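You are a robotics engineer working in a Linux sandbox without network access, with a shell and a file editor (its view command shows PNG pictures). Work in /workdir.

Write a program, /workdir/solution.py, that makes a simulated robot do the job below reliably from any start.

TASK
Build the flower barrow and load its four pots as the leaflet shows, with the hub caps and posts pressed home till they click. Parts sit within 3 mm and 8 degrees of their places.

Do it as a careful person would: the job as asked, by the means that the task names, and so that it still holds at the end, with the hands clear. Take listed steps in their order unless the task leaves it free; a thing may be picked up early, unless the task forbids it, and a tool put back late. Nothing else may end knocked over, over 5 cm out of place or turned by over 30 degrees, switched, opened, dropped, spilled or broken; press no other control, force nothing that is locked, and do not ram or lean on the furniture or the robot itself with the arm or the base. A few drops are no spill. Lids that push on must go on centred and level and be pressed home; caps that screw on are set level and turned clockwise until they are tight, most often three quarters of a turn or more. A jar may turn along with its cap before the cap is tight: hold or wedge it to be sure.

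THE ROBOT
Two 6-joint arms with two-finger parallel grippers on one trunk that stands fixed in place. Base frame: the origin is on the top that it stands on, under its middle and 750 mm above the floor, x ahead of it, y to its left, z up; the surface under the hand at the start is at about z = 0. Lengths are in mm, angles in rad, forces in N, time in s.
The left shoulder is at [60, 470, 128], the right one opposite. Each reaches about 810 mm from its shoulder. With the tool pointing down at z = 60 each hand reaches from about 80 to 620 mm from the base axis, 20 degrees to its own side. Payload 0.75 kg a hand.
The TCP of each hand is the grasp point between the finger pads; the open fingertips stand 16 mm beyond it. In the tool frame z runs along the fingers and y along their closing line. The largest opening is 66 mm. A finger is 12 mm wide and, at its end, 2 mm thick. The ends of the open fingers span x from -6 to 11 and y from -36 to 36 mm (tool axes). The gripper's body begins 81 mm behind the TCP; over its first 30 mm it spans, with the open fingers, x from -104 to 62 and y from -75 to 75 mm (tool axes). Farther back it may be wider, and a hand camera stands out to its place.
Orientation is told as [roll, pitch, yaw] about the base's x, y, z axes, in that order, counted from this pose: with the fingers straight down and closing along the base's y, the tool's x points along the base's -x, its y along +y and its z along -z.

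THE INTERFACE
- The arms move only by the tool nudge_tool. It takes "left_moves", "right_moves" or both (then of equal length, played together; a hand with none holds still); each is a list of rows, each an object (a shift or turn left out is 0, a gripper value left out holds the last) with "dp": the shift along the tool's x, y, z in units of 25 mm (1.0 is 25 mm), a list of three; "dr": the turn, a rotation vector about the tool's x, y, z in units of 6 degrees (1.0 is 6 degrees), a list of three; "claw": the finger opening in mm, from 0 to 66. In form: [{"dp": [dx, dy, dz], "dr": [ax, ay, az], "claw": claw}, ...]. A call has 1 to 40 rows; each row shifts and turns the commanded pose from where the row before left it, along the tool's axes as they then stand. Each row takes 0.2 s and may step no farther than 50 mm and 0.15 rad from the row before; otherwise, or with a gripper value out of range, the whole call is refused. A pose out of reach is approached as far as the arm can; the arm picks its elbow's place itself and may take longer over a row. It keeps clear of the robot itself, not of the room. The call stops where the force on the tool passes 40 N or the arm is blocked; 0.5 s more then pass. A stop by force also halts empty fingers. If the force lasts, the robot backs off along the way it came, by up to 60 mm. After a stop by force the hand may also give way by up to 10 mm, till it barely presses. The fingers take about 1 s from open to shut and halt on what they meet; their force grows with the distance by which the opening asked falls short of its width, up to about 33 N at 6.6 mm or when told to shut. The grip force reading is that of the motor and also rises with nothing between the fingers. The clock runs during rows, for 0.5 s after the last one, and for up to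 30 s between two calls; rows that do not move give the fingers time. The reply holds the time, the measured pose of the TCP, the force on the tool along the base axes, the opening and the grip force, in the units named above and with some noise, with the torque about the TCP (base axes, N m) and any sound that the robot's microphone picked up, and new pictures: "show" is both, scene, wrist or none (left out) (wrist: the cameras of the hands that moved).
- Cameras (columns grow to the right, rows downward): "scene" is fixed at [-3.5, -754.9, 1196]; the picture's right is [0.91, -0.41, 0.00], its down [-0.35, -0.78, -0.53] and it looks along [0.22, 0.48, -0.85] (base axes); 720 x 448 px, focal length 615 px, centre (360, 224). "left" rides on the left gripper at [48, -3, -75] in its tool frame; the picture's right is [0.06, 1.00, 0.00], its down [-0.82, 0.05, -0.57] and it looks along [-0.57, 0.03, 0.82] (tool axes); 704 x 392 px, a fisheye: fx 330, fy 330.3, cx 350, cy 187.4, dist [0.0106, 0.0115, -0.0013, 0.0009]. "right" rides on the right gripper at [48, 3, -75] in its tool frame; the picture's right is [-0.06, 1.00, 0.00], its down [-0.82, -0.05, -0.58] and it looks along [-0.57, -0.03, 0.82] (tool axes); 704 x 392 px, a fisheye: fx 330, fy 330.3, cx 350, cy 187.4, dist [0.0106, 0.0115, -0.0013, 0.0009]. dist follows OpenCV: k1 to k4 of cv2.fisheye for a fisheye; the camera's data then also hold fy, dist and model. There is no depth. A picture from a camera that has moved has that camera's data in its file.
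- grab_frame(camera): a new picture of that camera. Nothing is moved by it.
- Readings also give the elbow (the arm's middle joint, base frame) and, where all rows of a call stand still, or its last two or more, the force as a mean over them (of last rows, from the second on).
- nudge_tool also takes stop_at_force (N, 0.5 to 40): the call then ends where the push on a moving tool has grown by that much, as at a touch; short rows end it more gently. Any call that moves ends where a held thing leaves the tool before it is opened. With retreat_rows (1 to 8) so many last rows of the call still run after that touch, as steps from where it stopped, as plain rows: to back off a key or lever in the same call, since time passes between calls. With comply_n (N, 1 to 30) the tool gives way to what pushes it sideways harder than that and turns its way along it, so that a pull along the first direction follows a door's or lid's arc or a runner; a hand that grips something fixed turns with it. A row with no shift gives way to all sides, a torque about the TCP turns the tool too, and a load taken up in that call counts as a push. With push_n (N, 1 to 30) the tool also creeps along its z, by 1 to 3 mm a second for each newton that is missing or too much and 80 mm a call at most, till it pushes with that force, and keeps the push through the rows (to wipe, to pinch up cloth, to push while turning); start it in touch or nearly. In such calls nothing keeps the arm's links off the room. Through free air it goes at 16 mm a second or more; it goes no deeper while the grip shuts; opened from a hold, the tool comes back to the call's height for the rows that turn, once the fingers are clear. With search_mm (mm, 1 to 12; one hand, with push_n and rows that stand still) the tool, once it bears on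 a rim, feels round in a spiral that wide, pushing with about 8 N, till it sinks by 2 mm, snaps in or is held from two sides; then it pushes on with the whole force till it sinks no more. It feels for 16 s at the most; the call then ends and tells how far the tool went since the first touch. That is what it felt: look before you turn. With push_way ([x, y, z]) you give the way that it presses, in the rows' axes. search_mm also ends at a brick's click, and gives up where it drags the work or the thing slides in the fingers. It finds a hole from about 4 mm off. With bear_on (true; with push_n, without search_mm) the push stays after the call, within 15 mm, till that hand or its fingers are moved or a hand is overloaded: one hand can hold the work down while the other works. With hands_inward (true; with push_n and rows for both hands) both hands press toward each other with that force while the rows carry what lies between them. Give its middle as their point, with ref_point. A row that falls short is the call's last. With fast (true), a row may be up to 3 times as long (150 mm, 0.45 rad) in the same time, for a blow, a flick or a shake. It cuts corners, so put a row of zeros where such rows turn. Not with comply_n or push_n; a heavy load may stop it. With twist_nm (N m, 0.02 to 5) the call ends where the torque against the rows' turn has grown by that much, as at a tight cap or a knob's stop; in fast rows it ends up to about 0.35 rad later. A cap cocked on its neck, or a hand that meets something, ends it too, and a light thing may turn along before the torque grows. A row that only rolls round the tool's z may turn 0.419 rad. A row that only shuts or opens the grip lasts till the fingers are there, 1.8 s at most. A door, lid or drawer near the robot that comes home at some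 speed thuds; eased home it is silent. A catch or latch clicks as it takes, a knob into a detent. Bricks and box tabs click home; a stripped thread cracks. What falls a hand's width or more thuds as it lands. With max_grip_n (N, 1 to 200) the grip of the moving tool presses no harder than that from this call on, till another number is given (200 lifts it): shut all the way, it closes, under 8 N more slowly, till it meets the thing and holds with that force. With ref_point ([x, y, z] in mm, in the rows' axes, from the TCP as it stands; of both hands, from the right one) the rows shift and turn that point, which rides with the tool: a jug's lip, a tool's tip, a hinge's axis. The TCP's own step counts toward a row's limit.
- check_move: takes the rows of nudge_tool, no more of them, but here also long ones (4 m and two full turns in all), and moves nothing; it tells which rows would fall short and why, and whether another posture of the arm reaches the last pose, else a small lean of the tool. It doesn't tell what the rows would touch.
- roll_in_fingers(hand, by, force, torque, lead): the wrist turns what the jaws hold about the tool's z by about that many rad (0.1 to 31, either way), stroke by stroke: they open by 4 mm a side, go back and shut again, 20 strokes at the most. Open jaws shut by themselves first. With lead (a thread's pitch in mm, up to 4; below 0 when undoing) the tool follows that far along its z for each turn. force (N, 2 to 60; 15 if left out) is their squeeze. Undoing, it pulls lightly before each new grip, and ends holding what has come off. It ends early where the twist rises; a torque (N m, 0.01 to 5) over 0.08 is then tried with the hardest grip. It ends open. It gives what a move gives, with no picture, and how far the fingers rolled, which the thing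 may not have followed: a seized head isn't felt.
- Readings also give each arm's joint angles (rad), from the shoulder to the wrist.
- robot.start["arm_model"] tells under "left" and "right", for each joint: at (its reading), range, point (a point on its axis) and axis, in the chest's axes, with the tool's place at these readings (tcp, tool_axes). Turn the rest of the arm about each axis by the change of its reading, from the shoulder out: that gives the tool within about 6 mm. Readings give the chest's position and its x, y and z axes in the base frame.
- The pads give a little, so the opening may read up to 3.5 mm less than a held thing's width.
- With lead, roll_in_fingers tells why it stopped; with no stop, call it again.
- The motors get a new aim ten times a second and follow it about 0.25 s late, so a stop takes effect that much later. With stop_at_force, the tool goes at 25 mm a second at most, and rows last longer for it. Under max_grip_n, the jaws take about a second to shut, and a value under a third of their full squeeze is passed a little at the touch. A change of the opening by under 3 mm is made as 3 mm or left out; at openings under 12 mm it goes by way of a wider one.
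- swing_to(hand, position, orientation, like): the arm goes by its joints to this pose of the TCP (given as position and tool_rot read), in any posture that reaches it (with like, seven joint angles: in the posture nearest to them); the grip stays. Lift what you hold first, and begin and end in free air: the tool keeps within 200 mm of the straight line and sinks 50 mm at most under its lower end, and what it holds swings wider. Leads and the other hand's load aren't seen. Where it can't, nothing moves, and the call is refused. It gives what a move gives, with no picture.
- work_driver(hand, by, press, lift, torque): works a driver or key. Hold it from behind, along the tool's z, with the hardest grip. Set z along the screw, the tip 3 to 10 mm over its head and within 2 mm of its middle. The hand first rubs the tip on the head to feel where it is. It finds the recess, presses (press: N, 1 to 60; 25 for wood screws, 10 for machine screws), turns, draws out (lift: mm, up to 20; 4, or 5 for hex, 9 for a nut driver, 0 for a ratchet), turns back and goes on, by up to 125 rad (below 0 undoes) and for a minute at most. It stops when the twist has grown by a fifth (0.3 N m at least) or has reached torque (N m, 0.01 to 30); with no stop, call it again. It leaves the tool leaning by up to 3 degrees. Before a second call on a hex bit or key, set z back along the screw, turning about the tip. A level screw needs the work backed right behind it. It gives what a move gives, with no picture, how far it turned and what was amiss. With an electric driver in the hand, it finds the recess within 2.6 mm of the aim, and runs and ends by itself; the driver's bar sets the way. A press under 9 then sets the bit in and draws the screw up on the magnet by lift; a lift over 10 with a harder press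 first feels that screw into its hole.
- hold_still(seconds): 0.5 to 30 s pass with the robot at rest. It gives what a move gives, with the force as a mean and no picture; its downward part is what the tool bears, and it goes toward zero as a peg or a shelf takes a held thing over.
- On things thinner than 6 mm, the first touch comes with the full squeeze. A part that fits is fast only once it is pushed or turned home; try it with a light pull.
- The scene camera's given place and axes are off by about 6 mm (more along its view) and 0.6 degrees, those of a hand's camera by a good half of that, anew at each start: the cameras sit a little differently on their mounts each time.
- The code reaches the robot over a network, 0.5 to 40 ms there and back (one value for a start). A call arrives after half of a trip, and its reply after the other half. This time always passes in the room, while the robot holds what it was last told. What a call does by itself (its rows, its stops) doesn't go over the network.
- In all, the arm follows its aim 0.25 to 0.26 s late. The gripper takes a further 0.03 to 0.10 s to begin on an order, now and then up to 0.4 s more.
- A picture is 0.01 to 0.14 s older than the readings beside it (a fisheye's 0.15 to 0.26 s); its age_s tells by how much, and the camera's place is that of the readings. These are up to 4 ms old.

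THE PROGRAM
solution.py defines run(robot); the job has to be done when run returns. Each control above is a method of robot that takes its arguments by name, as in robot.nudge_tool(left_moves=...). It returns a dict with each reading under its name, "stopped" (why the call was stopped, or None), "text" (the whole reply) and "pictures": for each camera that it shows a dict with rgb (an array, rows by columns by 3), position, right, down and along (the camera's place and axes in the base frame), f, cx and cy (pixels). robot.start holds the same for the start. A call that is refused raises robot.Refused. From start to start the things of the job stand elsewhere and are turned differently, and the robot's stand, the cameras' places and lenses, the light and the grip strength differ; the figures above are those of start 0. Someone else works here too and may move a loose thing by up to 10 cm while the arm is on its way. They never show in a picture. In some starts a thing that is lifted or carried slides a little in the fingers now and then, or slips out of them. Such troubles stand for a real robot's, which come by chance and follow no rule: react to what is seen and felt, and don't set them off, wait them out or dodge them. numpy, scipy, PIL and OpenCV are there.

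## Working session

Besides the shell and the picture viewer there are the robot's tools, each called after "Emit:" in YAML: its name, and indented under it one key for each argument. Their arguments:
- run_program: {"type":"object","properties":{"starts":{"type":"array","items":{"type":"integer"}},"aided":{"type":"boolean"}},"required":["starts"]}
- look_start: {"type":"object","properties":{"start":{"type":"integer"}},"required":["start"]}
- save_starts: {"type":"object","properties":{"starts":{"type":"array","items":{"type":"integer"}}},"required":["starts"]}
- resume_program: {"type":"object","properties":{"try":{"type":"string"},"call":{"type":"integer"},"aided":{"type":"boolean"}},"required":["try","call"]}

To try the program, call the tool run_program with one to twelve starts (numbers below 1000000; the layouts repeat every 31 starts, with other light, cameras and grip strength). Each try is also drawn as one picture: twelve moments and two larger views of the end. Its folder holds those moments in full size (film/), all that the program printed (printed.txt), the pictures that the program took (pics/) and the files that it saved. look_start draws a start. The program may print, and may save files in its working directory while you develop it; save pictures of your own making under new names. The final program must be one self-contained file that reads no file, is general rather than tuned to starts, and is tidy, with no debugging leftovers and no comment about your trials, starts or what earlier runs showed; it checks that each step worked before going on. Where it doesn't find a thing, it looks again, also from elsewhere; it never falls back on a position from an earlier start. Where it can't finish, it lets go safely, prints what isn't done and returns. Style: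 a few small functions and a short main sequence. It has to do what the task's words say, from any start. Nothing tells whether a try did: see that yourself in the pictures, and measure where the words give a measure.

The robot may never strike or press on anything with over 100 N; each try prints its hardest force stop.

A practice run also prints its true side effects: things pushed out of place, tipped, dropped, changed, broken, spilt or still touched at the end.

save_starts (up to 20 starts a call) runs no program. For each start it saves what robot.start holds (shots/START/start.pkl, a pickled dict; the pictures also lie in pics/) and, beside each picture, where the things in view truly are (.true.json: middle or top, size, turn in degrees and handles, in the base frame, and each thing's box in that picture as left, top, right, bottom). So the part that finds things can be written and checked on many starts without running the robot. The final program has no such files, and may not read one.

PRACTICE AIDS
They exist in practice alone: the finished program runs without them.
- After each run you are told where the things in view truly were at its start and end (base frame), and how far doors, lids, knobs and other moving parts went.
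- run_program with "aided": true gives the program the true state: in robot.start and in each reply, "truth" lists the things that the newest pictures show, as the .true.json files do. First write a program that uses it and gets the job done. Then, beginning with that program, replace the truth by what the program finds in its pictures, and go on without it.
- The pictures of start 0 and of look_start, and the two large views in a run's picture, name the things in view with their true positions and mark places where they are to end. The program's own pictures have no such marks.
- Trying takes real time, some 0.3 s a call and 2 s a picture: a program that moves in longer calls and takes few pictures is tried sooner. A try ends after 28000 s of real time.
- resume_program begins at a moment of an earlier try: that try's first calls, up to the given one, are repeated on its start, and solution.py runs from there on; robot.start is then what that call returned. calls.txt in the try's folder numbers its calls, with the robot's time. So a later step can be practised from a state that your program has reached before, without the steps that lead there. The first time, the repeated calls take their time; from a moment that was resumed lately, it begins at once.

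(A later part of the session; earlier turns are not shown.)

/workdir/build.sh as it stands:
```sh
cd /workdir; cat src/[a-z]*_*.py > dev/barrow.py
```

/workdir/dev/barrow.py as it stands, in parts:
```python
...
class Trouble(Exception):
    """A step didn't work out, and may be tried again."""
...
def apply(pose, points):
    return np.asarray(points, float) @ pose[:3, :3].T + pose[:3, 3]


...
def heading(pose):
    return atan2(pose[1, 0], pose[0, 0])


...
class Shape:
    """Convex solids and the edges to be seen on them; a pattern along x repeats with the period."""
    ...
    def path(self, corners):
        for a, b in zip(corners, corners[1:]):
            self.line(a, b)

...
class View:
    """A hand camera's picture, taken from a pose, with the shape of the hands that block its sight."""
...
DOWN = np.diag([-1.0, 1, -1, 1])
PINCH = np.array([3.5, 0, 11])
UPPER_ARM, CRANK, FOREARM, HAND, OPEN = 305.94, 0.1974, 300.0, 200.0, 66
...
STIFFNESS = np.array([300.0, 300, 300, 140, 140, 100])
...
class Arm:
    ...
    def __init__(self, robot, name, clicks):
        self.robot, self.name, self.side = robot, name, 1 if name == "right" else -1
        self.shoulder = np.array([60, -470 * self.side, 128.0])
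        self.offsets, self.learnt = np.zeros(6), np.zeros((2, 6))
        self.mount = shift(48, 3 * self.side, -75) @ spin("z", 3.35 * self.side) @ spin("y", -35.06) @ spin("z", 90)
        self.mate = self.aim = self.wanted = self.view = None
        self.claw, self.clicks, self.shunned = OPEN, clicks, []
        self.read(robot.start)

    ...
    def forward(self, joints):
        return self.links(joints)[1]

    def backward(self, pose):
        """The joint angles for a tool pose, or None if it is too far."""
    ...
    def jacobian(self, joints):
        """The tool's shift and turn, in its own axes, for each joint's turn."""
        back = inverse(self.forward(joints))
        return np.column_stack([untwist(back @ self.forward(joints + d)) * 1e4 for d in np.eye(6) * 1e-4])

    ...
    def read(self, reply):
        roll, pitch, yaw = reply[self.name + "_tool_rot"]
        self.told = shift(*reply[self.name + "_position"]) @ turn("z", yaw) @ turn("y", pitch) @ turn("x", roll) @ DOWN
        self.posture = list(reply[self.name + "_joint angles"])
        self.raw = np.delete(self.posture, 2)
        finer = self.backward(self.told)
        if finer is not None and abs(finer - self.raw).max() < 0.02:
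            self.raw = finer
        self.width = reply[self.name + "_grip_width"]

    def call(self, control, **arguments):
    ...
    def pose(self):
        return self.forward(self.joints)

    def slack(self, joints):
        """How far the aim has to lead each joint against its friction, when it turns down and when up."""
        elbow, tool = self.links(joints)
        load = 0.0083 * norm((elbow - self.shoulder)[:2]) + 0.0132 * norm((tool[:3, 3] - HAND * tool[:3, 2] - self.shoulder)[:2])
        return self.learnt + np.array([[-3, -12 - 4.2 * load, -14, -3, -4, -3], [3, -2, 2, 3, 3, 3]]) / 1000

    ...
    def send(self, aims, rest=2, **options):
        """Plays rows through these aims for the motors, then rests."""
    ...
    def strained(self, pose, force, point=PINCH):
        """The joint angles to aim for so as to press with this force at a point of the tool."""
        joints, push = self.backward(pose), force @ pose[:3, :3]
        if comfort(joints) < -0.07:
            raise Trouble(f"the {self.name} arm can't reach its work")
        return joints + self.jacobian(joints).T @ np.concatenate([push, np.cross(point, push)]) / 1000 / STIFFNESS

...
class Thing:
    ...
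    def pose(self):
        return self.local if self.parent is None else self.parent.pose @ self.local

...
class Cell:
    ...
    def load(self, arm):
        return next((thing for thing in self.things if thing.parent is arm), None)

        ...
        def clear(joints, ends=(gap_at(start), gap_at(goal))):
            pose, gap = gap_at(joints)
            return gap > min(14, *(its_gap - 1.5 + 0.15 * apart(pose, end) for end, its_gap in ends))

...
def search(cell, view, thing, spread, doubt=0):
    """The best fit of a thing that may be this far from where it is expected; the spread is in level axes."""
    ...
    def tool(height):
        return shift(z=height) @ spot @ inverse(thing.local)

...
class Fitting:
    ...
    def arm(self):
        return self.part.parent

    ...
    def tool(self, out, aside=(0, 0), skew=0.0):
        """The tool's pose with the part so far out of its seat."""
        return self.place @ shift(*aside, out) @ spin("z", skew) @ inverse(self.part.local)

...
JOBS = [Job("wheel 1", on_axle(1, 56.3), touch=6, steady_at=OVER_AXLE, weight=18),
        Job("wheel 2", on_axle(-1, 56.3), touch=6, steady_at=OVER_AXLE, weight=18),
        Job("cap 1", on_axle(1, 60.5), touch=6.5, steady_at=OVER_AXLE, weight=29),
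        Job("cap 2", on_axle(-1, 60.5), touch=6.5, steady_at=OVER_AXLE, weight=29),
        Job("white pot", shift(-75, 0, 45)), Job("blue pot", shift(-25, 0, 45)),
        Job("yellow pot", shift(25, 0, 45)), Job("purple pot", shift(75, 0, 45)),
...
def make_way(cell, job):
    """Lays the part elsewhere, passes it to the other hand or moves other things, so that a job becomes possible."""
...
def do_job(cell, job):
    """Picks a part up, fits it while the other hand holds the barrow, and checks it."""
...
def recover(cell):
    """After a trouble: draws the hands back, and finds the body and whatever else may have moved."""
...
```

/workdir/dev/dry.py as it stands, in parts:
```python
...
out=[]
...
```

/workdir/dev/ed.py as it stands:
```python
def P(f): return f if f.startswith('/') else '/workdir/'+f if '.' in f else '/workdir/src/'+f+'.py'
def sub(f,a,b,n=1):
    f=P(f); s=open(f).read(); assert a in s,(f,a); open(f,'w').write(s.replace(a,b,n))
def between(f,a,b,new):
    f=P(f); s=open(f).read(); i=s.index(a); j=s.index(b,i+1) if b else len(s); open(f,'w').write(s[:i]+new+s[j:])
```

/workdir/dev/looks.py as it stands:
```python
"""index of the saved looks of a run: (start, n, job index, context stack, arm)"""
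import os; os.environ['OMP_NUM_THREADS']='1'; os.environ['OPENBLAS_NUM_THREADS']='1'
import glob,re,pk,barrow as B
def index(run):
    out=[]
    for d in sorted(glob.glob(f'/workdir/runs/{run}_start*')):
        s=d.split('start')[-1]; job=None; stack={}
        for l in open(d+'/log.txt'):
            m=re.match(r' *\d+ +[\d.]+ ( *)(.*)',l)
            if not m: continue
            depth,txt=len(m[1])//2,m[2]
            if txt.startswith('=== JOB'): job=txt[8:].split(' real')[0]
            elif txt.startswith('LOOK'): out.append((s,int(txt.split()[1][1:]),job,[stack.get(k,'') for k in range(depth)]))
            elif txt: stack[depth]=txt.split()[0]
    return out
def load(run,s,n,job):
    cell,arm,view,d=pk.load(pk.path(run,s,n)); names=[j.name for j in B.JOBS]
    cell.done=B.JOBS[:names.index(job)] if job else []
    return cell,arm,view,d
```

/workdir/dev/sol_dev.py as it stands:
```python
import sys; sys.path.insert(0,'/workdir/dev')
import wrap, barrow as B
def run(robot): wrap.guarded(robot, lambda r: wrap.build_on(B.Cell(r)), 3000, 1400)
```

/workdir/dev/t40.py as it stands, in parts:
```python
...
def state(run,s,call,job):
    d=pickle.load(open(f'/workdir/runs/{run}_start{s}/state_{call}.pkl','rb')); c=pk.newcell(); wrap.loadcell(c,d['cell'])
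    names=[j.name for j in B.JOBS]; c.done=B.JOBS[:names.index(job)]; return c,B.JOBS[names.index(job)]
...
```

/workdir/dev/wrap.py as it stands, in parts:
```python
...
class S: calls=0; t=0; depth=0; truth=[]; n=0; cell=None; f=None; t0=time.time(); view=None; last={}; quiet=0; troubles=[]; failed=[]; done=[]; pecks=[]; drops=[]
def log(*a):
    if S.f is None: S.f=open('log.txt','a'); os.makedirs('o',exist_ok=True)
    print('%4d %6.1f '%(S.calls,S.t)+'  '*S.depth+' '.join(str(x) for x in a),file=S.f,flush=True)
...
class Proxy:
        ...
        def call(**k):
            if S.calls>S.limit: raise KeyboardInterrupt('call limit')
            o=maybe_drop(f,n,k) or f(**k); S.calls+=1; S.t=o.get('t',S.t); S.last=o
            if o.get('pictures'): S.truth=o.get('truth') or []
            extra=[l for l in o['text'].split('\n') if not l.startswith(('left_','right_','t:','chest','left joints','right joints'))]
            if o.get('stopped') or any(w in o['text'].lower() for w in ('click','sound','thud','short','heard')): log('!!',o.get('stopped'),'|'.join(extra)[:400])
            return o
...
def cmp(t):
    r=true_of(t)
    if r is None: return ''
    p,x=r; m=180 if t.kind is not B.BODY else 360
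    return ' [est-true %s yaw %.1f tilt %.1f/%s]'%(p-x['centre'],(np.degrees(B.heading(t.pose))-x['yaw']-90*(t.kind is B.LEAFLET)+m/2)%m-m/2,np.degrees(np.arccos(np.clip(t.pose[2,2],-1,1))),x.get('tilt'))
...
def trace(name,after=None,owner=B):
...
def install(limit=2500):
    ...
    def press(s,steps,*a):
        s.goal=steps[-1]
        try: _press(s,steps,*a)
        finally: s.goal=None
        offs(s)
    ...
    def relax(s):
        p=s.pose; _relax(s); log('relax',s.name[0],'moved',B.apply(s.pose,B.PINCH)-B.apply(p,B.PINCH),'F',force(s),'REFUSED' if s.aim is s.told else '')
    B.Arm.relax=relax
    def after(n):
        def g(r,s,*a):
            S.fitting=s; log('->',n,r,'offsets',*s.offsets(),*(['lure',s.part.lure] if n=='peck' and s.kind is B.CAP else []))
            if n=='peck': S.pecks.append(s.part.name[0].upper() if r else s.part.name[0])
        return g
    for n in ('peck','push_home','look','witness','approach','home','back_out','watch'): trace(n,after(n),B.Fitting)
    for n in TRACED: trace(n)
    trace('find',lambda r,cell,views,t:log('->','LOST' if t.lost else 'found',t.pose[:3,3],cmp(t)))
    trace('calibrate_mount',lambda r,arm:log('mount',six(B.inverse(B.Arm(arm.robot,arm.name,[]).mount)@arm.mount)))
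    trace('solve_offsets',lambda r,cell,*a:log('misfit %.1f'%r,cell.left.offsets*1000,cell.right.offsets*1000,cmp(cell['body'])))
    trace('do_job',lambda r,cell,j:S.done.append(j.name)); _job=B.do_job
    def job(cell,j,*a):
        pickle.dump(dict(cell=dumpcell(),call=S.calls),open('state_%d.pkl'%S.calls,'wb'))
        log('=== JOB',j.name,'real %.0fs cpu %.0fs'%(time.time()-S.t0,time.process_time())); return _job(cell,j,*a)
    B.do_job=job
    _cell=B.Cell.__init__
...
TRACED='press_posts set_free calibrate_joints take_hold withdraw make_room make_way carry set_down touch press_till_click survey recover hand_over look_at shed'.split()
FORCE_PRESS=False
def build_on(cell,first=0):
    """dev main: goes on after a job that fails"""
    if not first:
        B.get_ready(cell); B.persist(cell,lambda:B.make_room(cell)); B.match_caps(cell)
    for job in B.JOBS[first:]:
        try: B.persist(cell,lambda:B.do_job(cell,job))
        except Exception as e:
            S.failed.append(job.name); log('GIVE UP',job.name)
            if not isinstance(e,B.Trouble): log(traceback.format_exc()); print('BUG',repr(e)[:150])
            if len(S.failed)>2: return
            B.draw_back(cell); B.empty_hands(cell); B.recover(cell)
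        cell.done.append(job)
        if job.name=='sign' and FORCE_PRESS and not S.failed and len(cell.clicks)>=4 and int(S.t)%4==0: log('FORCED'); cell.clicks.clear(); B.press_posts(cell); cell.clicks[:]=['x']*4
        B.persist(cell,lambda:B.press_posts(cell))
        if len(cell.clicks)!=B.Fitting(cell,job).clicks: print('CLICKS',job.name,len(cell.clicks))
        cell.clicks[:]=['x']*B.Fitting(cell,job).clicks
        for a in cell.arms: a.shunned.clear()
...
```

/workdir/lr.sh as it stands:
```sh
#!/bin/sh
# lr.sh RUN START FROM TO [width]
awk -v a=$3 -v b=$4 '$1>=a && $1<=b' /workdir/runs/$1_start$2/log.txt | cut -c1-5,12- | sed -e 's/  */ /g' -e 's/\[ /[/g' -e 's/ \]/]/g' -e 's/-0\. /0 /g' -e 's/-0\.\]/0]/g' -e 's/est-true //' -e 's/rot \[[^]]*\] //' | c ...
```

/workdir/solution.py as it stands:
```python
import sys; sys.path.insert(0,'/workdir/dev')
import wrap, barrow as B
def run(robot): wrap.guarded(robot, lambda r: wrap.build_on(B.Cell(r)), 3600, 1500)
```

```bash
cd /workdir; ./lr.sh 029 215 168 216 190 | grep -v -E "LOOK|look$" | head -80; cat /tmp/dry_a.txt /tmp/dry_b.txt | cut -c1-170
```

```text
 168 claw r 66 -> 65.3 F [1. 0.8 0.6]
 169 move r 16 to [334.9 -131.6 44.7] err [-2.7 1.5 -4.3] F [0.2 0. 1.1] w 65.3 
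 170 search cap 1 q 0.95 n 77 moved [-0.3 1.7 0.3 0.1 0 0.1] [[7.4 -1.5 0.1] yaw -9.8 tilt 0.1/0]
 171 claw r 36 -> 36.3 F [-1.3 -0.4 1.9]
 172 move r 4 to [372.2 -129.9 28.9] err [1.1 0.4 4.] F [-1.2 -2.3 1.3] w 36.3 
 173 move r 2 to [382.4 -129.5 11.6] err [1. -0.6 1.3] F [-1.8 -1.8 1.7] w 36.3 
 174 move r 1 to [382.4 -129.5 11.6] err [0.6 -0.3 -0.9] F [-0.8 -2.5 1.7] w 36.3 
 175 claw r 0 -> 17.0 F [-1. -1.8 1.9]
 176 move r 4 to [382.9 -129.7 24.5] err [-0.2 0.8 -1.4] F [-0.7 1.2 -2.5] w 17.0 
 177 move r 3 to [382.7 -129. 48.1] err [-0.6 -1.3 -4.] F [1.2 -0.3 -2.4] w 17.0 
 178 move r 16 to [246.5 -420. 279.] err [-1.3 -1.1 1.3] F [0.8 0.1 -1.2] w 17.0 
 178 touch left [-47.5 -2.5 69.5]
 180 move l 21 to [275.3 40.3 133.3] err [2. 3.3 -1.4] F [-2.3 3.2 -0.7] w 63.9 
 181 search body q 0.85 n 237 moved [-0.3 -0.9 0.8 0 -0.4 -0.1] [[5.8 0.2 1.] yaw -0.7 tilt 0.6/0]
 182 claw l 0 -> 0.0 F [-0.8 3.2 -0.5]
 183 move l 6 to [275.3 41.3 66.8] err [0.6 0.4 -1.5] F [0.6 0. 2.] w 0.0 
 184 move l 3 to [275.3 41.3 58.8] err [0 0.8 1.6] F [0.5 0.9 7.4] w 0.0 
 185 PUSH l 29 moved [0.8 -2.3 0.] F [-5. 8.3 30.]
 185 approach
 186 move r 15 to [324.5 -34.2 61.6] err [0.4 -0.6 -1.1] F [-1.9 -3.1 0.2] w 17.0 
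 187 sight_load cap 1 q 0.86 n 54 moved [0. -2. 1. -1. 0.3 0.1] [[5.2 -1.4 -0.2] yaw -0.7 tilt 91.0/90]
 187 search body q 0.83 n 188 moved [-0.1 2. 0.1 0. 0. 0.] [[5.6 -0.6 0.1] yaw -0.7 tilt 0.0/0]
 187 -> approach None offsets [-0.1 -32.8 18.6]
 187 peck
 188 move r 3 to [325.2 -35. 27.9] err [-0.3 0.7 -0.4] F [-0.1 0.2 1.2] w 17.0 
 189 move r 1 to [323.4 -32. 27.9] err [1.4 2. 1.6] F [-3.7 -2.3 -0.3] w 17.0 
 190 move r 1 to [321.9 -29.4 27.9] err [1.3 -0.6 0.] F [0.6 -0.3 1.] w 17.0 
 191 sight_load cap 1 q 0.87 n 52 moved [0. 0.1 0. -0.2 -0.1 -0.1] [[6.3 -0.9 -0.2] yaw -0.5 tilt 90.2/89]
 191 search body q 0.83 n 74 moved [0.3 0.3 -0.8 -0.1 -0.1 0.1] [[5.5 -0.1 -0.7] yaw -0.6 tilt 0.1/0]
 191 -> look None offsets [-0.8 -0.6 13.4]
 192 move r 1 to [320.8 -28. 27.1] err [-2.2 -1.3 -1.3] F [2.4 2.1 -1.2] w 17.0 
 193 move r 1 to [320.8 -28. 27.1] err [-1.4 0. -1.2] F [2.6 3.7 -0.7] w 17.0 
 194 move r 1 to [320.8 -28. 27.1] err [1.6 -0.3 0.5] F [-3.1 -1.8 0.8] w 17.0 
 195 move r 1 to [320.8 -28. 27.1] err [1.6 -0.8 0.1] F [-2.6 -2.5 0.2] w 17.0 
 196 move r 5 to [318.6 -24.1 25.9] err [-0.6 0.7 2.3] F [1.2 -2.7 -4.4] w 17.0 push [-3.3 5.6 0]
 196 offsets [0.2 -1.1 5.1] mateF [-3.9 6.5 30.3]
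 197 move r 6 to [318.6 -24.1 28.2] err [-1.6 2. -0.4] F [5.5 2.2 -0.6] w 17.0 push [-3.3 5.6 0.]
 197 offsets [0.3 -0.7 3.5] mateF [-3.3 5.3 30.2]
 198 PUSH r 7 moved [0.2 0.5 0.1] F [0.8 -12.1 -2.1]
 198 offsets [-0.2 -0.6 3.2] mateF [-2.9 7.3 31.]
 199 sight_load cap 1 q 0.83 n 49 moved [0 -0.6 0.1 -1.3 0.3 0.1] [[5.6 -0.6 0.5] yaw -1.3 tilt 90.6/89]
 199 search body q 0.80 n 132 moved [-0.6 1.2 0.5 -0.1 0.1 -0.5] [[6.6 0.3 -0.2] yaw -0.0 tilt 0.1/0]
 199 -> look None offsets [-0.2 -0.9 1.8]
 199 -> peck True offsets [-0.2 -0.9 1.8] lure [0. 0.]
 199 push_home False
 200 !! None heard: snap
 200 PUSH r 18 moved [-2.2 3.8 -0.2] F [11.5 -18. 3.7]
 200 offsets [-0.3 -0.6 -2.6] mateF [-5.7 10.5 32.7]
 201 sight_load cap 1 q 0.98 n 50 moved [0.1 4.9 3.5 0.9 -1. -0.4] [[6.2 -1.6 -4.5] yaw -0.3 tilt 89.1/90]
 201 search body q 0.82 n 143 moved [-0.2 0 0.2 -0.1 0.1 0.3] [[5.8 0.2 0] yaw -0.8 tilt 0.2/0]
 201 -> look None offsets [0.1 4.5 0.9]
 201 -> push_home None offsets [0.1 4.5 0.9]
 201 relax r moved [0. 0. 0.] F [11.2 -17.4 2.4] REFUSED
 201 withdraw right 24.0
 202 claw r 24.0 -> 24.2 F [11.3 -15.9 0.2]
 203 move r 4 to [319. -24. 50.4] err [-21.4 19.4 19.1] F [0.3 0.9 -1.2] w 24.2 
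 204 !! None right hand out of reach, approached as far as the arm can: row 1 (row 1: the arm would meet the other arm; short by 4.0 mm and 0.0 rad)
 204 move r 4 to [303.8 -15.9 105.4] err [-20. 22. -24.3] F [2.6 -3.9 -6.5] w 23.9 
 204 TROUBLE the right arm was short of its goal
 204 recover
 204 relax l moved [0. 0. 0.] F [-4.6 9.6 29.9] REFUSED
 204 relax r moved [0. 0. 0.] F [2.6 -3.9 -6.5] REFUSED
 205 move l 2 to [277.2 39.3 110.5] err [0.7 5.2 -30.7] F [-1.1 0.1 -5.4] w 0.0 
 206 claw l 66 -> 64.2 F [-0.5 6.9 -4.7]
 207 move r 2 to [289.9 -5.9 137.5] err [-6.9 5.5 -6.9] F [1.4 4.9 -14.5] w 24.2 
 208 claw r 66 -> 66.0 F [0.6 0.7 -1.7]
 209 move r 14 to [246.5 -420. 279.] err [-8.5 0.1 6.8] F [2.3 0.4 0.9] w 66.0 
 211 move l 21 to [246.5 420. 279.] err [-0.8 -2.9 -9.4] F [2.2 -1.4 1.4] w 66.0 
 211 survey body,cap 1
 212 move l 10 to [142.3 141.9 311.1] err [0.3 -5.7 -17.4] F [-0.6 3.2 -2.4] w 66.0 
 213 find body
 213 search body q 0.92 n 445 moved [0.5 -0.5 0. 0 0 0.3] [[5.1 -0.6 0.] yaw -0.5 tilt 0.2/0]
 213 -> found [233.2 13.1 0.] [[5.1 -0.6 0.] yaw -0.5 tilt 0.2/0]
 213 find cap 1
 213 search cap 1 q 0.00 n 0 moved [0. 0. 0. 0 0. 0] [[5.4 -0.1 -0.1] yaw -0.5 tilt 90.2/90]
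 213 detect cap 1 q 0.51 [325. -70. 14.6] on [[2.1 0.9 1.1] yaw -10.1 tilt 133.0/0]
 213 look_at cap 1
 214 move r 16 to [270.1 -21.7 109.9] err [-6.8 8.5 30.1] F [-1.4 -4.4 -2.1] w 66.0 
 214 TROUBLE the right arm has met something
 214 recover
0 9/15s OK L:body ->(230,-10,-30) [-50,0/0] [dy 114] [0,0/38] [dy 46] R:cap1 ->(270,135,0) L:cap1 [-50,0/0] [dy 171] [-50,0/0] [dy 170] [dy 143] [-60,0/20] [88,0/20] [-60
16 9/15s OK L:body ->(230,-10,-30) [0,0/38] [dy 144] [0,0/38] [dy 46] L:cap1 [-50,0/0] [dy 230] [-50,0/0] [dy 170] [dy 143] [-60,0/20] [88,0/20] [-60,0/20] [88,0/20] [-60
```

```bash
cd /workdir; sed -n 110,244p src/d_arm.py; grep -c REFUSED runs/02[79]_start*/log.txt | grep -v ":0"
```

```text
    def call(self, control, **arguments):
        """Calls the robot, and takes in the readings of both arms and what was heard."""
        try:
            reply = getattr(self.robot, control)(**arguments)
        except self.robot.Refused as refusal:
            raise Trouble(f"a move of the {self.name} arm was refused: {refusal}") from refusal
        heard = " ".join(line for line in reply["text"].splitlines() if "heard" in line)
        self.clicks += [self.name] * (heard.count("snap") + heard.count("click"))
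        del self.clicks[:heard.count("pop")]
        fault = reply["stopped"] or "out of reach" in reply["text"] and "short of its goal"
        for arm in self, self.mate:
            arm.read(reply)
            arm.aim = None if fault else arm.aim
        if fault:
            raise Trouble(f"the {self.name} arm was {fault}")
        return reply

    @property
    def joints(self):
        return self.raw + self.offsets

    @property
    def pose(self):
        return self.forward(self.joints)

    def slack(self, joints):
        """How far the aim has to lead each joint against its friction, when it turns down and when up."""
        elbow, tool = self.links(joints)
        load = 0.0083 * norm((elbow - self.shoulder)[:2]) + 0.0132 * norm((tool[:3, 3] - HAND * tool[:3, 2] - self.shoulder)[:2])
        return self.learnt + np.array([[-3, -12 - 4.2 * load, -14, -3, -4, -3], [3, -2, 2, 3, 3, 3]]) / 1000

    def relax(self):
        """Stops pressing and stays where it is, with an aim that is known."""
        self.aim, self.wanted = self.forward(self.raw + self.slack(self.joints).mean(0)), None
        rot = self.aim @ DOWN
        angles = [atan2(rot[2, 1], rot[2, 2]), atan2(-rot[2, 0], hypot(rot[0, 0], rot[1, 0])), heading(rot)]
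        try:
            self.call("swing_to", hand=self.name, position=self.aim[:3, 3].tolist(), orientation=angles, like=self.posture)
        except Trouble:
            self.aim = self.told

    def send(self, aims, rest=2, **options):
        """Plays rows through these aims for the motors, then rests."""
        rows = []
        for aim in aims:
            step = untwist(inverse(self.aim) @ aim)
            count = int(max(norm(step[:3]) / 48, norm(step[3:]) / 0.145)) + 1
            for _ in range(count):
                rows.append({"dp": (step[:3] / count / 25).tolist(), "dr": (np.degrees(step[3:]) / count / 6).tolist()})
                self.aim = self.aim @ twist(step / count)
                step[:3] = step[:3] @ twist(step / count)[:3, :3]
        rows += [{} for _ in range(rest)]
        for first in range(0, len(rows), 40):
            reply = self.call("nudge_tool", **{self.name + "_moves": rows[first:first + 40]}, **options)
        return reply

    def follow(self, path, free=True, **options):
        """Leads the joints through a path, making up for their friction; in free air it learns that friction."""
        if self.aim is None:
            self.relax()
        aims, before = [], self.joints if free or self.wanted is None else self.wanted
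        for joints in path:
            down, up = self.slack(joints)
            way = np.clip((joints - before) / 0.0006, -1, 1)
            lead = (up + down) / 2 + way * (up - down) / 2 - self.offsets
            aims += [self.forward(before + lead)] * (not aims) + [self.forward(joints + lead)]
            before = joints
        self.wanted = None
        self.send(aims, **options)
        if free and apart(self.pose, self.forward(before)) > 30:
            raise Trouble(f"the {self.name} arm has met something")
        if free:
            lesson = np.clip(before - self.joints, -0.012, 0.012) * np.array([0.45 - 0.2 * way, 0.45 + 0.2 * way])
            self.learnt = np.clip(self.learnt + lesson, -0.025, 0.025)

    def strained(self, pose, force, point=PINCH):
        """The joint angles to aim for so as to press with this force at a point of the tool."""
        joints, push = self.backward(pose), force @ pose[:3, :3]
        if comfort(joints) < -0.07:
            raise Trouble(f"the {self.name} arm can't reach its work")
        return joints + self.jacobian(joints).T @ np.concatenate([push, np.cross(point, push)]) / 1000 / STIFFNESS

    def press(self, steps, point=PINCH):
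        """Goes through (pose, force) steps in touch with something."""
        path = [self.strained(pose, force, point) for pose, force in steps]
        self.follow(path, free=False)
        self.wanted = path[-1]

    def push(self, way, force, rows=10, **options):
        """Creeps along a direction till the tool pushes with this force."""
        self.aim = None
        self.send([], rows, push_n=force, push_way=(way @ self.told[:3, :3]).tolist(), **options)

    def line(self, goal, step=12.0):
        """The joints along the straight way to a pose."""
        start = self.pose
        change = untwist(inverse(start) @ goal)
        count = int(max(norm(change[:3]) / step, norm(change[3:]) / 0.08)) + 1
        path = [self.backward(start @ twist(change * (i + 1) / count)) for i in range(count)]
        if min(map(comfort, path)) < -0.07 or abs(np.diff([self.joints] + path, axis=0)).max() > 0.5:
            raise Trouble(f"the {self.name} arm can't go straight to its goal")
        if (move_balls(goal, HAND_BALLS) @ [0, 0, 1, -1]).min() < -3:
            raise Trouble(f"the {self.name} hand would meet the table")
        return path

    def slide(self, goal, step=12.0, **options):
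        return self.follow(self.line(goal, step), **options)

    def settle(self, goal, tolerance, tries=3, points=(PINCH,), lax=np.zeros(3)):
        """Goes to a pose in free air and corrects till these points are near their places; along lax it matters less."""
        for _ in range(tries):
            errors = apply(self.pose, points) - apply(goal, points)
            if norm(errors - 0.6 * np.outer(errors @ lax, lax)).max() < tolerance:
                return
            self.slide(goal)

    def set_claw(self, opening):
        self.claw = opening
        self.call("nudge_tool", **{self.name + "_moves": [{"claw": float(opening)}, {}, {}]})

    def hand_shape(self, joints):
        """The hand and the forearm, as they block the other hand's sight."""
        shape = Shape().include(fingers_shape(self.width), self.forward(joints))
        for *centre, radius in self.balls(joints, HAND_BALLS):
            shape.solid(centre + radius * np.vstack([np.eye(3), -np.eye(3)]) * 1.3, DARK)
        return shape

    def look(self):
        picture = self.send([], show="wrist")["pictures"][self.name]
        hands = self.mate.hand_shape(self.mate.joints).include(fingers_shape(self.width), self.pose)
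        self.view = View(picture, self.pose @ self.mount, hands)
        return self.view


runs/027_start121/log.txt:1
runs/027_start124/log.txt:1
runs/029_start214/log.txt:2
runs/029_start215/log.txt:3
runs/029_start219/log.txt:1
```

```bash
cd /workdir; for r in 027_start121 027_start124 029_start214 029_start219; do echo == $r; grep -B2 -A5 -m1 REFUSED runs/$r/log.txt | sed 's/  */ /g' | cut -c1-170; done; grep -i -h refus runs/029_start215/calls.txt runs/027_start121/calls.txt runs/027_start124/calls.txt runs/029_start214/calls.txt | cut -c1-400 | head; grep -c REFUSED runs/02[2-6]_start*/log.txt | grep -v ":0" | wc -l;  ls -d runs/02[2-6]_start* | wc -l
```

```text
== 027_start121
 198 486.5 move r 4 to [278.2 -94.7 83. ] err [-0.7 -0.2 -0.2] rot [-0.2 0. -0.3] F [-0.3 1.3 -2. ] w 24.0 
 199 488.2 claw r 66 -> 65.8 F [ 0. 0.2 -2. ]
 199 488.2 relax l moved [0. 0. 0.] F [-1.9 3.8 29. ] REFUSED
 199 488.2 withdraw left 0
 200 489.4 claw l 0 -> 0.0 F [-1.5 4.4 29.3]
 201 491.1 move l 5 to [286.5 -10.3 85.7] err [ -1.4 3.9 -19.9] rot [ 1.5 -1.2 -0.1] F [-1.3 2.2 -1.4] w 0.0 
 202 493.0 move l 4 to [284.5 -5.5 105.8] err [ -1.5 3.9 -25.7] rot [ 2. -1.5 -0.2] F [-0.9 2. -1.9] w 0.0 
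 202 493.0 home right
== 027_start124
 420 969.8 move r 4 to [137.1 -53.1 82. ] err [-2.3 1.5 -1.3] rot [ 0.1 -0.4 0.1] F [ 0.7 -1.5 -2.5] w 23.9 
 421 971.5 claw r 66 -> 65.7 F [ 1.2 0.5 -1.8]
 421 971.5 relax l moved [0. 0. 0.] F [-2.3 5. 29.3] REFUSED
 421 971.5 withdraw left 0
 422 972.7 claw l 0 -> 0.0 F [-1.2 4.8 29.3]
 423 974.4 move l 5 to [191.4 14.8 85.9] err [ -1.1 3.5 -20.2] rot [ 2.1 -0.1 0. ] F [-1. 0.6 -1.2] w 0.0 
 424 976.3 move l 4 to [190. 18.7 105.7] err [ -1.4 3.5 -24.3] rot [ 2.7 -0.2 -0.1] F [-0.7 0.8 -2.6] w 0.0 
 424 976.3 home right
== 029_start214
 161 425.6 -> look None offsets [0.5 1.2 0.3]
 161 425.6 -> push_home None offsets [0.5 1.2 0.3]
 161 425.6 relax l moved [0. 0. 0.] F [-0.3 5.7 -4.7] REFUSED
 161 425.6 withdraw left 14.0
 162 427.2 claw l 14.0 -> 14.0 F [-1.1 4.6 -0.1]
 163 429.0 move l 5 to [293.3 48.4 76.7] err [ 0.7 -8.3 7.9] rot [ 1. -1. 0.4] F [ 0.2 0.1 -2. ] w 14.0 
 164 430.9 move l 4 to [288.9 42.3 124. ] err [-1.7 -6.6 7.4] rot [ 1. -0.9 0.4] F [ 0.1 0.5 -1.5] w 14.0 
 165 432.6 claw l 66 -> 65.8 F [ 0.3 0.5 -1.8]
== 029_start219
 497 1369.4 recover
 498 1370.1 relax l moved [0. 0. 0.] F [-0.3 0.7 -1.4] 
 498 1370.1 relax r moved [0. 0. 0.] F [1.5 2.4 0.1] REFUSED
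 499 1371.2 claw l 66 -> 66.1 F [-0.6 -0.6 -0.5]
 500 1372.7 move r 2 to [ 134. -336.7 123.9] err [-0.2 -1.7 2.3] rot [ 0.4 -0.2 -0.1] F [-0.6 0.3 -1.3] w 65.5 
 501 1373.8 claw r 66 -> 65.5 F [ 1.2 0.2 -0.9]
 502 1381.8 move r 17 to [ 246.5 -420. 279. ] err [-0.9 -4.2 -0.3] rot [-0.9 0.3 -0.2] F [ 0.4 0.2 -2.4] w 65.5 
 502 1381.8 survey body,cap 1
3
56
```

```bash
cd /workdir/dev; cat > t52.py <<'E'
import looks,barrow as B,numpy as np,re,pk
from barrow import *
np.set_printoptions(precision=1,suppress=True,linewidth=200)
for run,s in ('029',215),('027',121),('027',124),('029',214):
    L=open(f'/workdir/runs/{run}_start{s}/log.txt').read().split('\n'); i=[k for k,l in enumerate(L) if 'REFUSED' in l][0]
    n=int([re.search(r'LOOK #(\d+)',l)[1] for l in L[:i] if 'LOOK' in l][-1])
    cell,_,view,d=pk.load(pk.path(run,s,n)); arm=cell.left if 'relax l' in L[i] else cell.right
    F=np.array(re.search(r'F \[([^]]*)',L[i])[1].split(),float)
    lead=arm.forward(arm.strained(arm.pose,-F)+arm.slack(arm.joints).mean(0))[:3,3]-arm.pose[:3,3]
    print(s,F,'predicted',lead,'seen',[re.search(r'err \[([^]]*)',l)[1] for l in L[i:i+8] if 'err' in l][:2])
E
python t52.py 2>&1 | tail; cat /tmp/dry_a.txt /tmp/dry_b.txt | cut -c1-60
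```

```text
215 [ 11.2 -17.4   2.4] predicted [-13.2  13.8  14.9] seen ['-21.4  19.4  19.1', '-20.   22.  -24.3']
121 [-1.9  3.8 29. ] predicted [ -2.3   6.  -19.7] seen [' -1.4   3.9 -19.9', ' -1.5   3.9 -25.7']
124 [-2.3  5.  29.3] predicted [ -0.7   5.  -15.2] seen [' -1.1   3.5 -20.2', ' -1.4   3.5 -24.3']
214 [-0.3  5.7 -4.7] predicted [ 2.6 -8.8 19.5] seen [' 0.7 -8.3  7.9', '-1.7 -6.6  7.4']
0 9/15s OK L:body ->(230,-10,-30) [-50,0/0] [dy 114] [0,0/38
1 10/15s OK L:body ->(230,-10,-30) [0,0/38] [dy 144] [0,0/38
2 10/16s OK R:yellowpot ->(120,-215,0) R:body ->(230,10,165)
3 11/16s OK R:bluepot ->(320,-340,0) R:cap2 ->(320,-215,0) L
4 11/17s OK R:body ->(230,-10,0) [0,0/38] [dy 150] R:wheel2 
16 9/15s OK L:body ->(230,-10,-30) [0,0/38] [dy 144] [0,0/38
17 10/16s OK R:purplepot ->(195,-290,0) R:body ->(230,-10,-3
18 12/18s OK R:bluepot ->(320,-315,0) R:body ->(230,10,165) 
19 13/19s OK R:awning ->(120,-165,0) R:wheel1 [0,0/38] [dy 9
```

```bash
cd /workdir/dev; cat > e4.py <<'E'
from ed import *
sub('d_arm','''        self.width = reply[self.name + "_grip_width"]
''','''        self.width, self.force = reply[self.name + "_grip_width"], np.array(reply[self.name + "_force"])
''')
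sub('d_arm','''        self.claw, self.clicks, self.shunned = OPEN, clicks, []
''','''        self.claw, self.clicks, self.shunned, self.guessing = OPEN, clicks, [], False
''')
between('d_arm','    def relax(self):','    def send(','''    def relax(self):
        """Stops pressing and stays where it is, with an aim that is known; if that is refused, the force tells the aim."""
        rest = self.raw + self.slack(self.joints).mean(0)
        self.aim, self.wanted, self.guessing = self.forward(rest), None, False
        rot = self.aim @ DOWN
        angles = [atan2(rot[2, 1], rot[2, 2]), atan2(-rot[2, 0], hypot(rot[0, 0], rot[1, 0])), heading(rot)]
        try:
            self.call("swing_to", hand=self.name, position=self.aim[:3, 3].tolist(), orientation=angles, like=self.posture)
        except Trouble:
            self.aim, self.guessing = self.forward(rest + self.strain(self.joints, -self.force)), True

''')
sub('d_arm','''        if self.aim is None:
            self.relax()
        aims''','''        if self.aim is None or self.guessing:
            self.relax()
        aims''')
sub('d_arm','''        if free:
            lesson''','''        if free and not self.guessing:
            lesson''')
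between('d_arm','    def strained(self','    def press(','''    def strain(self, joints, force, point=PINCH):
        """How far the aim has to lead each joint so as to press with this force at a point of the tool."""
        push = force @ self.forward(joints)[:3, :3]
        return self.jacobian(joints).T @ np.concatenate([push, np.cross(point, push)]) / 1000 / STIFFNESS

''')
sub('d_arm','''        path = [self.strained(pose, force, point) for pose, force in steps]
''','''        path = [self.backward(pose) for pose, _ in steps]
        if min(map(comfort, path)) < -0.07:
            raise Trouble(f"the {self.name} arm can't reach its work")
        path = [joints + self.strain(joints, force, point) for joints, (_, force) in zip(path, steps)]
''')
sub('/workdir/dev/wrap.py',"'REFUSED' if s.aim is s.told else ''","'REFUSED' if s.guessing else ''")
E
sleep 200; python e4.py; grep -n "strained" ../src/*.py wrap.py; sed -n 1,41p wrap.py | cut -c1-180; cat /tmp/dry_a.txt /tmp/dry_b.txt | cut -c1-100
```

```text
"""dev harness: tracing, overlays, truth comparison, state dumps"""
import os; os.environ['OMP_NUM_THREADS']='1'; os.environ['OPENBLAS_NUM_THREADS']='1'
import sys,time,pickle,traceback,json,numpy as np,cv2
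import barrow as B
from base import watchdog
np.set_printoptions(precision=1,suppress=True,linewidth=200)
class S: calls=0; t=0; depth=0; truth=[]; n=0; cell=None; f=None; t0=time.time(); view=None; last={}; quiet=0; troubles=[]; failed=[]; done=[]; pecks=[]; drops=[]
def log(*a):
    if S.f is None: S.f=open('log.txt','a'); os.makedirs('o',exist_ok=True)
    print('%4d %6.1f '%(S.calls,S.t)+'  '*S.depth+' '.join(str(x) for x in a),file=S.f,flush=True)
DROP={}; RNG=np.random.default_rng(); HELD={}
def maybe_drop(f,n,k):
    """dev only: lets go of a carried part in mid-move, as a slip would"""
    if n!='nudge_tool' or not DROP or not S.cell or 'push_n' in k: return None
    for arm in S.cell.arms:
        rows=k.get(arm.name+'_moves'); load=S.cell.load(arm)
        if not rows or not load or not DROP.get(load.name): continue
        long=[i for i,r in enumerate(rows) if 'dp' in r and B.norm(np.array(r['dp']))>0.4]
        left=HELD.setdefault(load.name,int(RNG.integers(1,26)))
        if len(long)<3: continue
        if left>=len(long): HELD[load.name]-=len(long); continue
        i=long[left]; rows=[dict(r) for r in rows[:i+3]]; rows[i]['claw']=min(66.,arm.width+9); DROP[load.name]-=1; del HELD[load.name]
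        a=f(**{arm.name+'_moves':rows}); o=f(**{arm.name+'_moves':[{},{},{'claw':0.},{},{}]}); S.calls+=1
        o['stopped']='stopped: DROPPED the %s at %s'%(load.name,np.array(a[arm.name+'_position'])); S.drops.append(load.name); return o
class Proxy:
    def __init__(s,r): s.r=r; s.start=r.start; s.Refused=r.Refused
    def __getattr__(s,n):
        if n.startswith('__') or n=='r': raise AttributeError(n)
        f=getattr(s.r,n)
        def call(**k):
            if S.calls>S.limit: raise KeyboardInterrupt('call limit')
            o=maybe_drop(f,n,k) or f(**k); S.calls+=1; S.t=o.get('t',S.t); S.last=o
            if o.get('pictures'): S.truth=o.get('truth') or []
            extra=[l for l in o['text'].split('\n') if not l.startswith(('left_','right_','t:','chest','left joints','right joints'))]
            if o.get('stopped') or any(w in o['text'].lower() for w in ('click','sound','thud','short','heard')): log('!!',o.get('stopped'),'|'.join(extra)[:400])
            return o
        return call
    def __getstate__(s): return {}
CENTRE={id(B.BODY):((21,0,27),'barrow body'),id(B.BLOCK):((0,0,10),'drilled block'),id(B.WHEEL):((0,0,0),'pink wheel'),id(B.CAP):((0,0,8),'hub cap'),id(B.LEAFLET):((96,0,132),'leaf
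 id(B.RAIL):((0,0,8.2),'picket rail'),id(B.POST):((0,0,54),'awning post'),id(B.AWNING):((0,0,11.5),'striped awning'),id(B.SIGN):((0,0,7.5),'shop sign')}
for n,k in B.POTS.items(): CENTRE[id(k)]=((0,0,25),n.replace(' ',' flower '))
0 9/15s OK L:body ->(230,-10,-30) [-50,0/0] [dy 114] [0,0/38] [dy 46] R:cap1 ->(270,135,0) L:cap1 [-
1 10/15s OK L:body ->(230,-10,-30) [0,0/38] [dy 144] [0,0/38] [dy 46] L:cap1 [-50,0/0] [dy 171] [-50
2 10/16s OK R:yellowpot ->(120,-215,0) R:body ->(230,10,165) R:wheel1 [0,0/38] [dy 103] [0,0/38] [dy
3 11/16s OK R:bluepot ->(320,-340,0) R:cap2 ->(320,-215,0) L:body ->(230,10,-150) [0,0/38] [dy 46] [
4 11/17s OK R:body ->(230,-10,0) [0,0/38] [dy 150] R:wheel2 [0,0/38] [dy 150] L:cap1 [-50,0/0] [dy 2
5 12/18s OK R:bluepot ->(420,-290,0) R:cap1 ->(195,-340,0) R:body ->(190,-50,-30) [0,0/38] [dy 144] 
6 10/15s OK R:cap1 ->(245,-190,0) R:body ->(230,-10,-30) [0,0/38] [dy 144] [0,0/38] [dy 46] L:cap1 [
7 10/15s OK R:body ->(250,-10,165) R:wheel1 [0,0/38] [dy 103] [0,0/38] [dy 4] [-50,0/20] [dy 281] L:
8 9/15s OK R:cap2 ->(195,-215,0) R:body ->(230,-10,-165) R:wheel1 [0,0/38] [dy 107] [0,0/38] [dy 103
9 30/36s OK L:body ->(210,-10,-14) [0,0/38] [dy 182] [0,0/38] [dy -4] R:cap1 ->(120,160,0) L:cap1 [-
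10 9/16s OK L:body ->(230,-10,0) [0,0/38] [dy 150] R:wheel2 [0,0/38] [dy 150] R:cap1 ->(120,160,0) L
11 8/14s OK R:body ->(230,10,165) R:wheel1 [0,0/38] [dy 103] [0,0/38] [dy 105] [-50,0/0] [dy 216] L:
12 11/18s OK R:whitepot ->(270,-240,0) R:bluepot ->(370,-215,0) L:body ->(210,10,-14) [0,0/38] [dy 1
13 10/17s OK L:body ->(210,10,-14) [0,0/38] [dy 182] [0,0/38] [dy -4] R:cap1 ->(220,160,0) L:cap1 [-
14 10/15s OK R:yellowpot ->(270,-265,0) L:body ->(210,10,-14) [0,0/38] [dy 182] [0,0/38] [dy -4] L:c
15 12/19s OK R:body ->(230,-30,150) R:wheel1 [0,0/38] [dy 144] [0,0/38] [dy 53] [-50,0/20] [dy 192] 
16 9/15s OK L:body ->(230,-10,-30) [0,0/38] [dy 144] [0,0/38] [dy 46] L:cap1 [-50,0/0] [dy 230] [-50
17 10/16s OK R:purplepot ->(195,-290,0) R:body ->(230,-10,-30) [-50,0/0] [dy 114] [0,0/38] [dy 46] R
18 12/18s OK R:bluepot ->(320,-315,0) R:body ->(230,10,165) R:wheel1 [0,0/38] [dy 103] [0,0/38] [dy 
19 13/19s OK R:awning ->(120,-165,0) R:wheel1 [0,0/38] [dy 91] [0,0/38] [dy 18] [-50,0/20] [dy 272] 
20 13/20s OK R:awning ->(345,-390,90) L:body ->(230,30,180) [0,0/38] [dy -56] [0,0/38] [dy 150] [-50
21 11/16s OK L:body ->(230,-10,150) R:wheel1 [0,0/38] [dy 144] [-50,0/0] [dy 169] [-50,0/20] [dy 192
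22 11/17s OK R:bluepot ->(270,-265,0) R:purplepot ->(170,-240,0) L:body ->(230,10,-150) [0,0/38] [dy
23 10/15s OK R:bluepot ->(320,-240,0) L:body ->(230,-10,-30) [0,0/38] [dy 144] [0,0/38] [dy 46] L:ca
24 10/15s OK R:bluepot ->(495,-290,0) R:body ->(230,10,165) R:wheel1 [0,0/38] [dy 103] [0,0/38] [dy 
25 13/20s OK L:body ->(210,-10,-14) [0,0/38] [dy 182] [0,0/38] [dy -4] R:cap1 ->(120,210,0) L:cap1 [
26 10/16s OK R:yellowpot ->(145,-315,0) R:body ->(250,-10,180) R:wheel1 [0,0/38] [dy 56] [0,0/38] [d
27 10/16s OK R:cap2 ->(245,-265,0) L:body ->(230,-10,-30) [0,0/38] [dy 144] [0,0/38] [dy 46] R:cap1 
28 8/14s OK L:body ->(230,10,165) R:wheel1 [0,0/38] [dy 103] [0,0/38] [dy 105] [-50,0/0] [dy 216] R:
29 10/16s OK L:body ->(230,10,-150) [0,0/38] [dy 46] [-50,0/20] [dy 184] [-50,0/0] [dy 170] L:cap2 -
30 10/16s OK L:body ->(210,-10,-14) [0,0/38] [dy 182] [0,0/38] [dy -4] L:cap1 [-50,0/0] [dy 254] [-5
```

```bash
cd /workdir/dev; sh ../build.sh; cat > t53.py <<'E'
import dry,sys,time,numpy as np,barrow as B,t40,glob,re,pk,pickle
for s in sys.argv[1:]:
    L=open(f'/workdir/runs/029_start{s}/log.txt').read(); call=int(re.search(r'(\d+) +[\d.]+ === JOB sign',L)[1])
    c,job=t40.state('029',int(s),call,'sign')
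    for a in c.arms: a.view=B.View(pk._start['pictures'][a.name],np.eye(4),B.Shape())
    t=time.time(); dry.out.clear()
    try:
        B.make_way(c,job); h=c['sign'].parent; B.do_job(c,job); print(s,'ok',getattr(h,'name',None),dry.out,round(time.time()-t),flush=True)
    except B.Trouble as e: print(s,e,dry.out,round(time.time()-t),flush=True)
E
(timeout 280 python t53.py 212 213 214 215 > /tmp/a.txt 2>&1 & timeout 280 python t53.py 217 218 220 221 > /tmp/b.txt 2>&1; wait); tail -n 5 /tmp/a.txt /tmp/b.txt | cut -c1-200
```

```text
==> /tmp/a.txt <==
212 ok right ['L:sign', 'R:sign'] 1
213 ok right ['L:sign', 'R:sign'] 1
214 ok right ['L:sign', 'R:sign', 'R:sign'] 1
215 ok right ['L:sign', 'R:sign'] 1

==> /tmp/b.txt <==
217 ok right ['L:sign', 'R:sign'] 1
218 ok right ['L:sign', 'R:sign'] 1
220 ok right ['L:sign', 'R:sign'] 1
221 ok right ['L:sign', 'R:sign'] 1
```

```bash
cd /workdir/dev; cat > t54.py <<'E'
import dry,sys,time,numpy as np,barrow as B,t40,glob,re,pk,pickle,traceback
s=214
L=open(f'/workdir/runs/029_start{s}/log.txt').read(); call=int(re.search(r'(\d+) +[\d.]+ === JOB sign',L)[1])
c,job=t40.state('029',int(s),call,'sign')
for a in c.arms: a.view=B.View(pk._start['pictures'][a.name],np.eye(4),B.Shape())
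_p=B.take_hold
def p(cell,arm,part,hold,width):
    print(arm.name,B.apply(hold,B.PINCH),hold[:3,2],[f.name for f in traceback.extract_stack()[1:-1]],getattr(part.parent,'name',None)); _p(cell,arm,part,hold,width)
B.take_hold=p
B.make_way(c,job); print(c['sign'].parent.name, c['sign'].local); B.do_job(c,job)
E
python t54.py 2>&1 | tail -12 | cut -c1-200
```

```text
left [-24.   0.  15.] [ 0.7 -0.  -0.7] ['make_way', 'hand_over', 'take'] block
right [16. -0. 15.] [-0.4  0.  -0.9] ['make_way', 'hand_over'] left
right [[ 0.9  0.1 -0.4  0.3]
 [ 0.1 -1.  -0.  -0.7]
 [-0.4  0.  -0.9 32.1]
 [ 0.   0.   0.   1. ]]
right [ 0.  0. 15.] [-0.4  0.  -0.9] ['do_job', 'take'] None
```

```bash
cd /workdir/dev; cat > e5.py <<'E'
from ed import *
sub('/workdir/dev/wrap.py','''    for job in B.JOBS[first:]:
        try: B.persist''','''    for job in B.JOBS[first:]:
        if job.name=='sign' and FORCE_HAND and int(S.t)%3==0 and not S.failed:
            log('FORCED hand-over'); print('FORCED hand-over'); cell.handled=cell['sign']
            try: B.make_way(cell,job)
            except B.Trouble as e: log('forced failed',e); print('forced failed',e); B.recover(cell)
        try: B.persist''')
sub('/workdir/dev/wrap.py','FORCE_PRESS=False','FORCE_PRESS=False; FORCE_HAND=True')
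sub('/workdir/dev/wrap.py',"    trace('find',","    trace('note_moves',lambda r,*a:[(log('MOVED',t.name,t.pose[:3,3],cmp(t)),print('MOVED',t.name,S.calls)) for t in r])\n    trace('find',")
E
python e5.py; sh ../build.sh; grep -n "def trace" -A16 wrap.py | cut -c1-170; grep -n "def loadcell\|def dumpcell" -A8 wrap.py | cut -c1-220; cd ..; cp dev/sol_dev.py solution.py; cd dev;  timeout 100 python dry.py 3 | cut -c1-80
```

```text
59:def trace(name,after=None,owner=B):
60-    if not hasattr(owner,name): return
61-    f=getattr(owner,name)
62-    def g(*a,**k):
63-        log(name,*[x for x in map(nm,a) if x]); S.depth+=1
64-        try:
65-            r=f(*a,**k)
66-            if after: after(r,*a)
67-            return r
68-        except B.Trouble as e:
69-            if not hasattr(e,'logged'): e.logged=1; log('TROUBLE',e); S.troubles.append('%d:%s'%(S.calls,str(e)[4:50]))
70-            raise
71-        finally: S.depth-=1
72-    setattr(owner,name,g)
73-def draw(view,shape,pose,cover,col):
74-    if not hasattr(view,'img'): return
75-    try: e=B.Edges(view,shape,pose,cover)
79:def dumpcell():
80-    c=S.cell; pn=lambda p:getattr(p,'name',None)
81-    return dict(things=[(t.name,t.local,pn(t.parent)) for t in c.things],more=[(t.lost,[(pn(p),l) for p,l in t.homes]) for t in c.things],
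82-        arms=[{k:v for k,v in a.__dict__.items() if k not in('robot','view','mate')} for a in c.arms],extra={k:v for k,v in c.__dict__.items() if k not in('things','arms','left','right','robot','done','handled')})
83-def kind_of(n): return B.POTS[n] if n in B.POTS else B.UNSEEN if n=='unknown' else getattr(B,[w for w in n.split() if isinstance(getattr(B,w.upper(),0),B.Kind)][0].upper())
84:def loadcell(c,d):
85-    c.things=[B.Thing(n,kind_of(n),L) for n,L,p in d['things']]
86-    P=lambda p:c.left if p=='left' else c.right if p=='right' else c[p] if p else None
87-    for t,(n,L,p) in zip(c.things,d['things']): t.parent=P(p)
88-    for t,(lost,homes) in zip(c.things,d.get('more',[])): t.lost=lost; t.homes=[(P(p),l) for p,l in homes]
89-    for a,x in zip(c.arms,d['arms']): a.__dict__.update(x)
90-    c.__dict__.update(d.get('extra',{}))
91-    for a in c.arms: a.clicks=c.clicks
92-def force(arm): return np.array(S.last.get(arm.name+'_force',(0,0,0)))
3 10/15s OK R:bluepot ->(320,-340,0) R:cap2 ->(320,-215,0) L:body ->(230,10,-150
```

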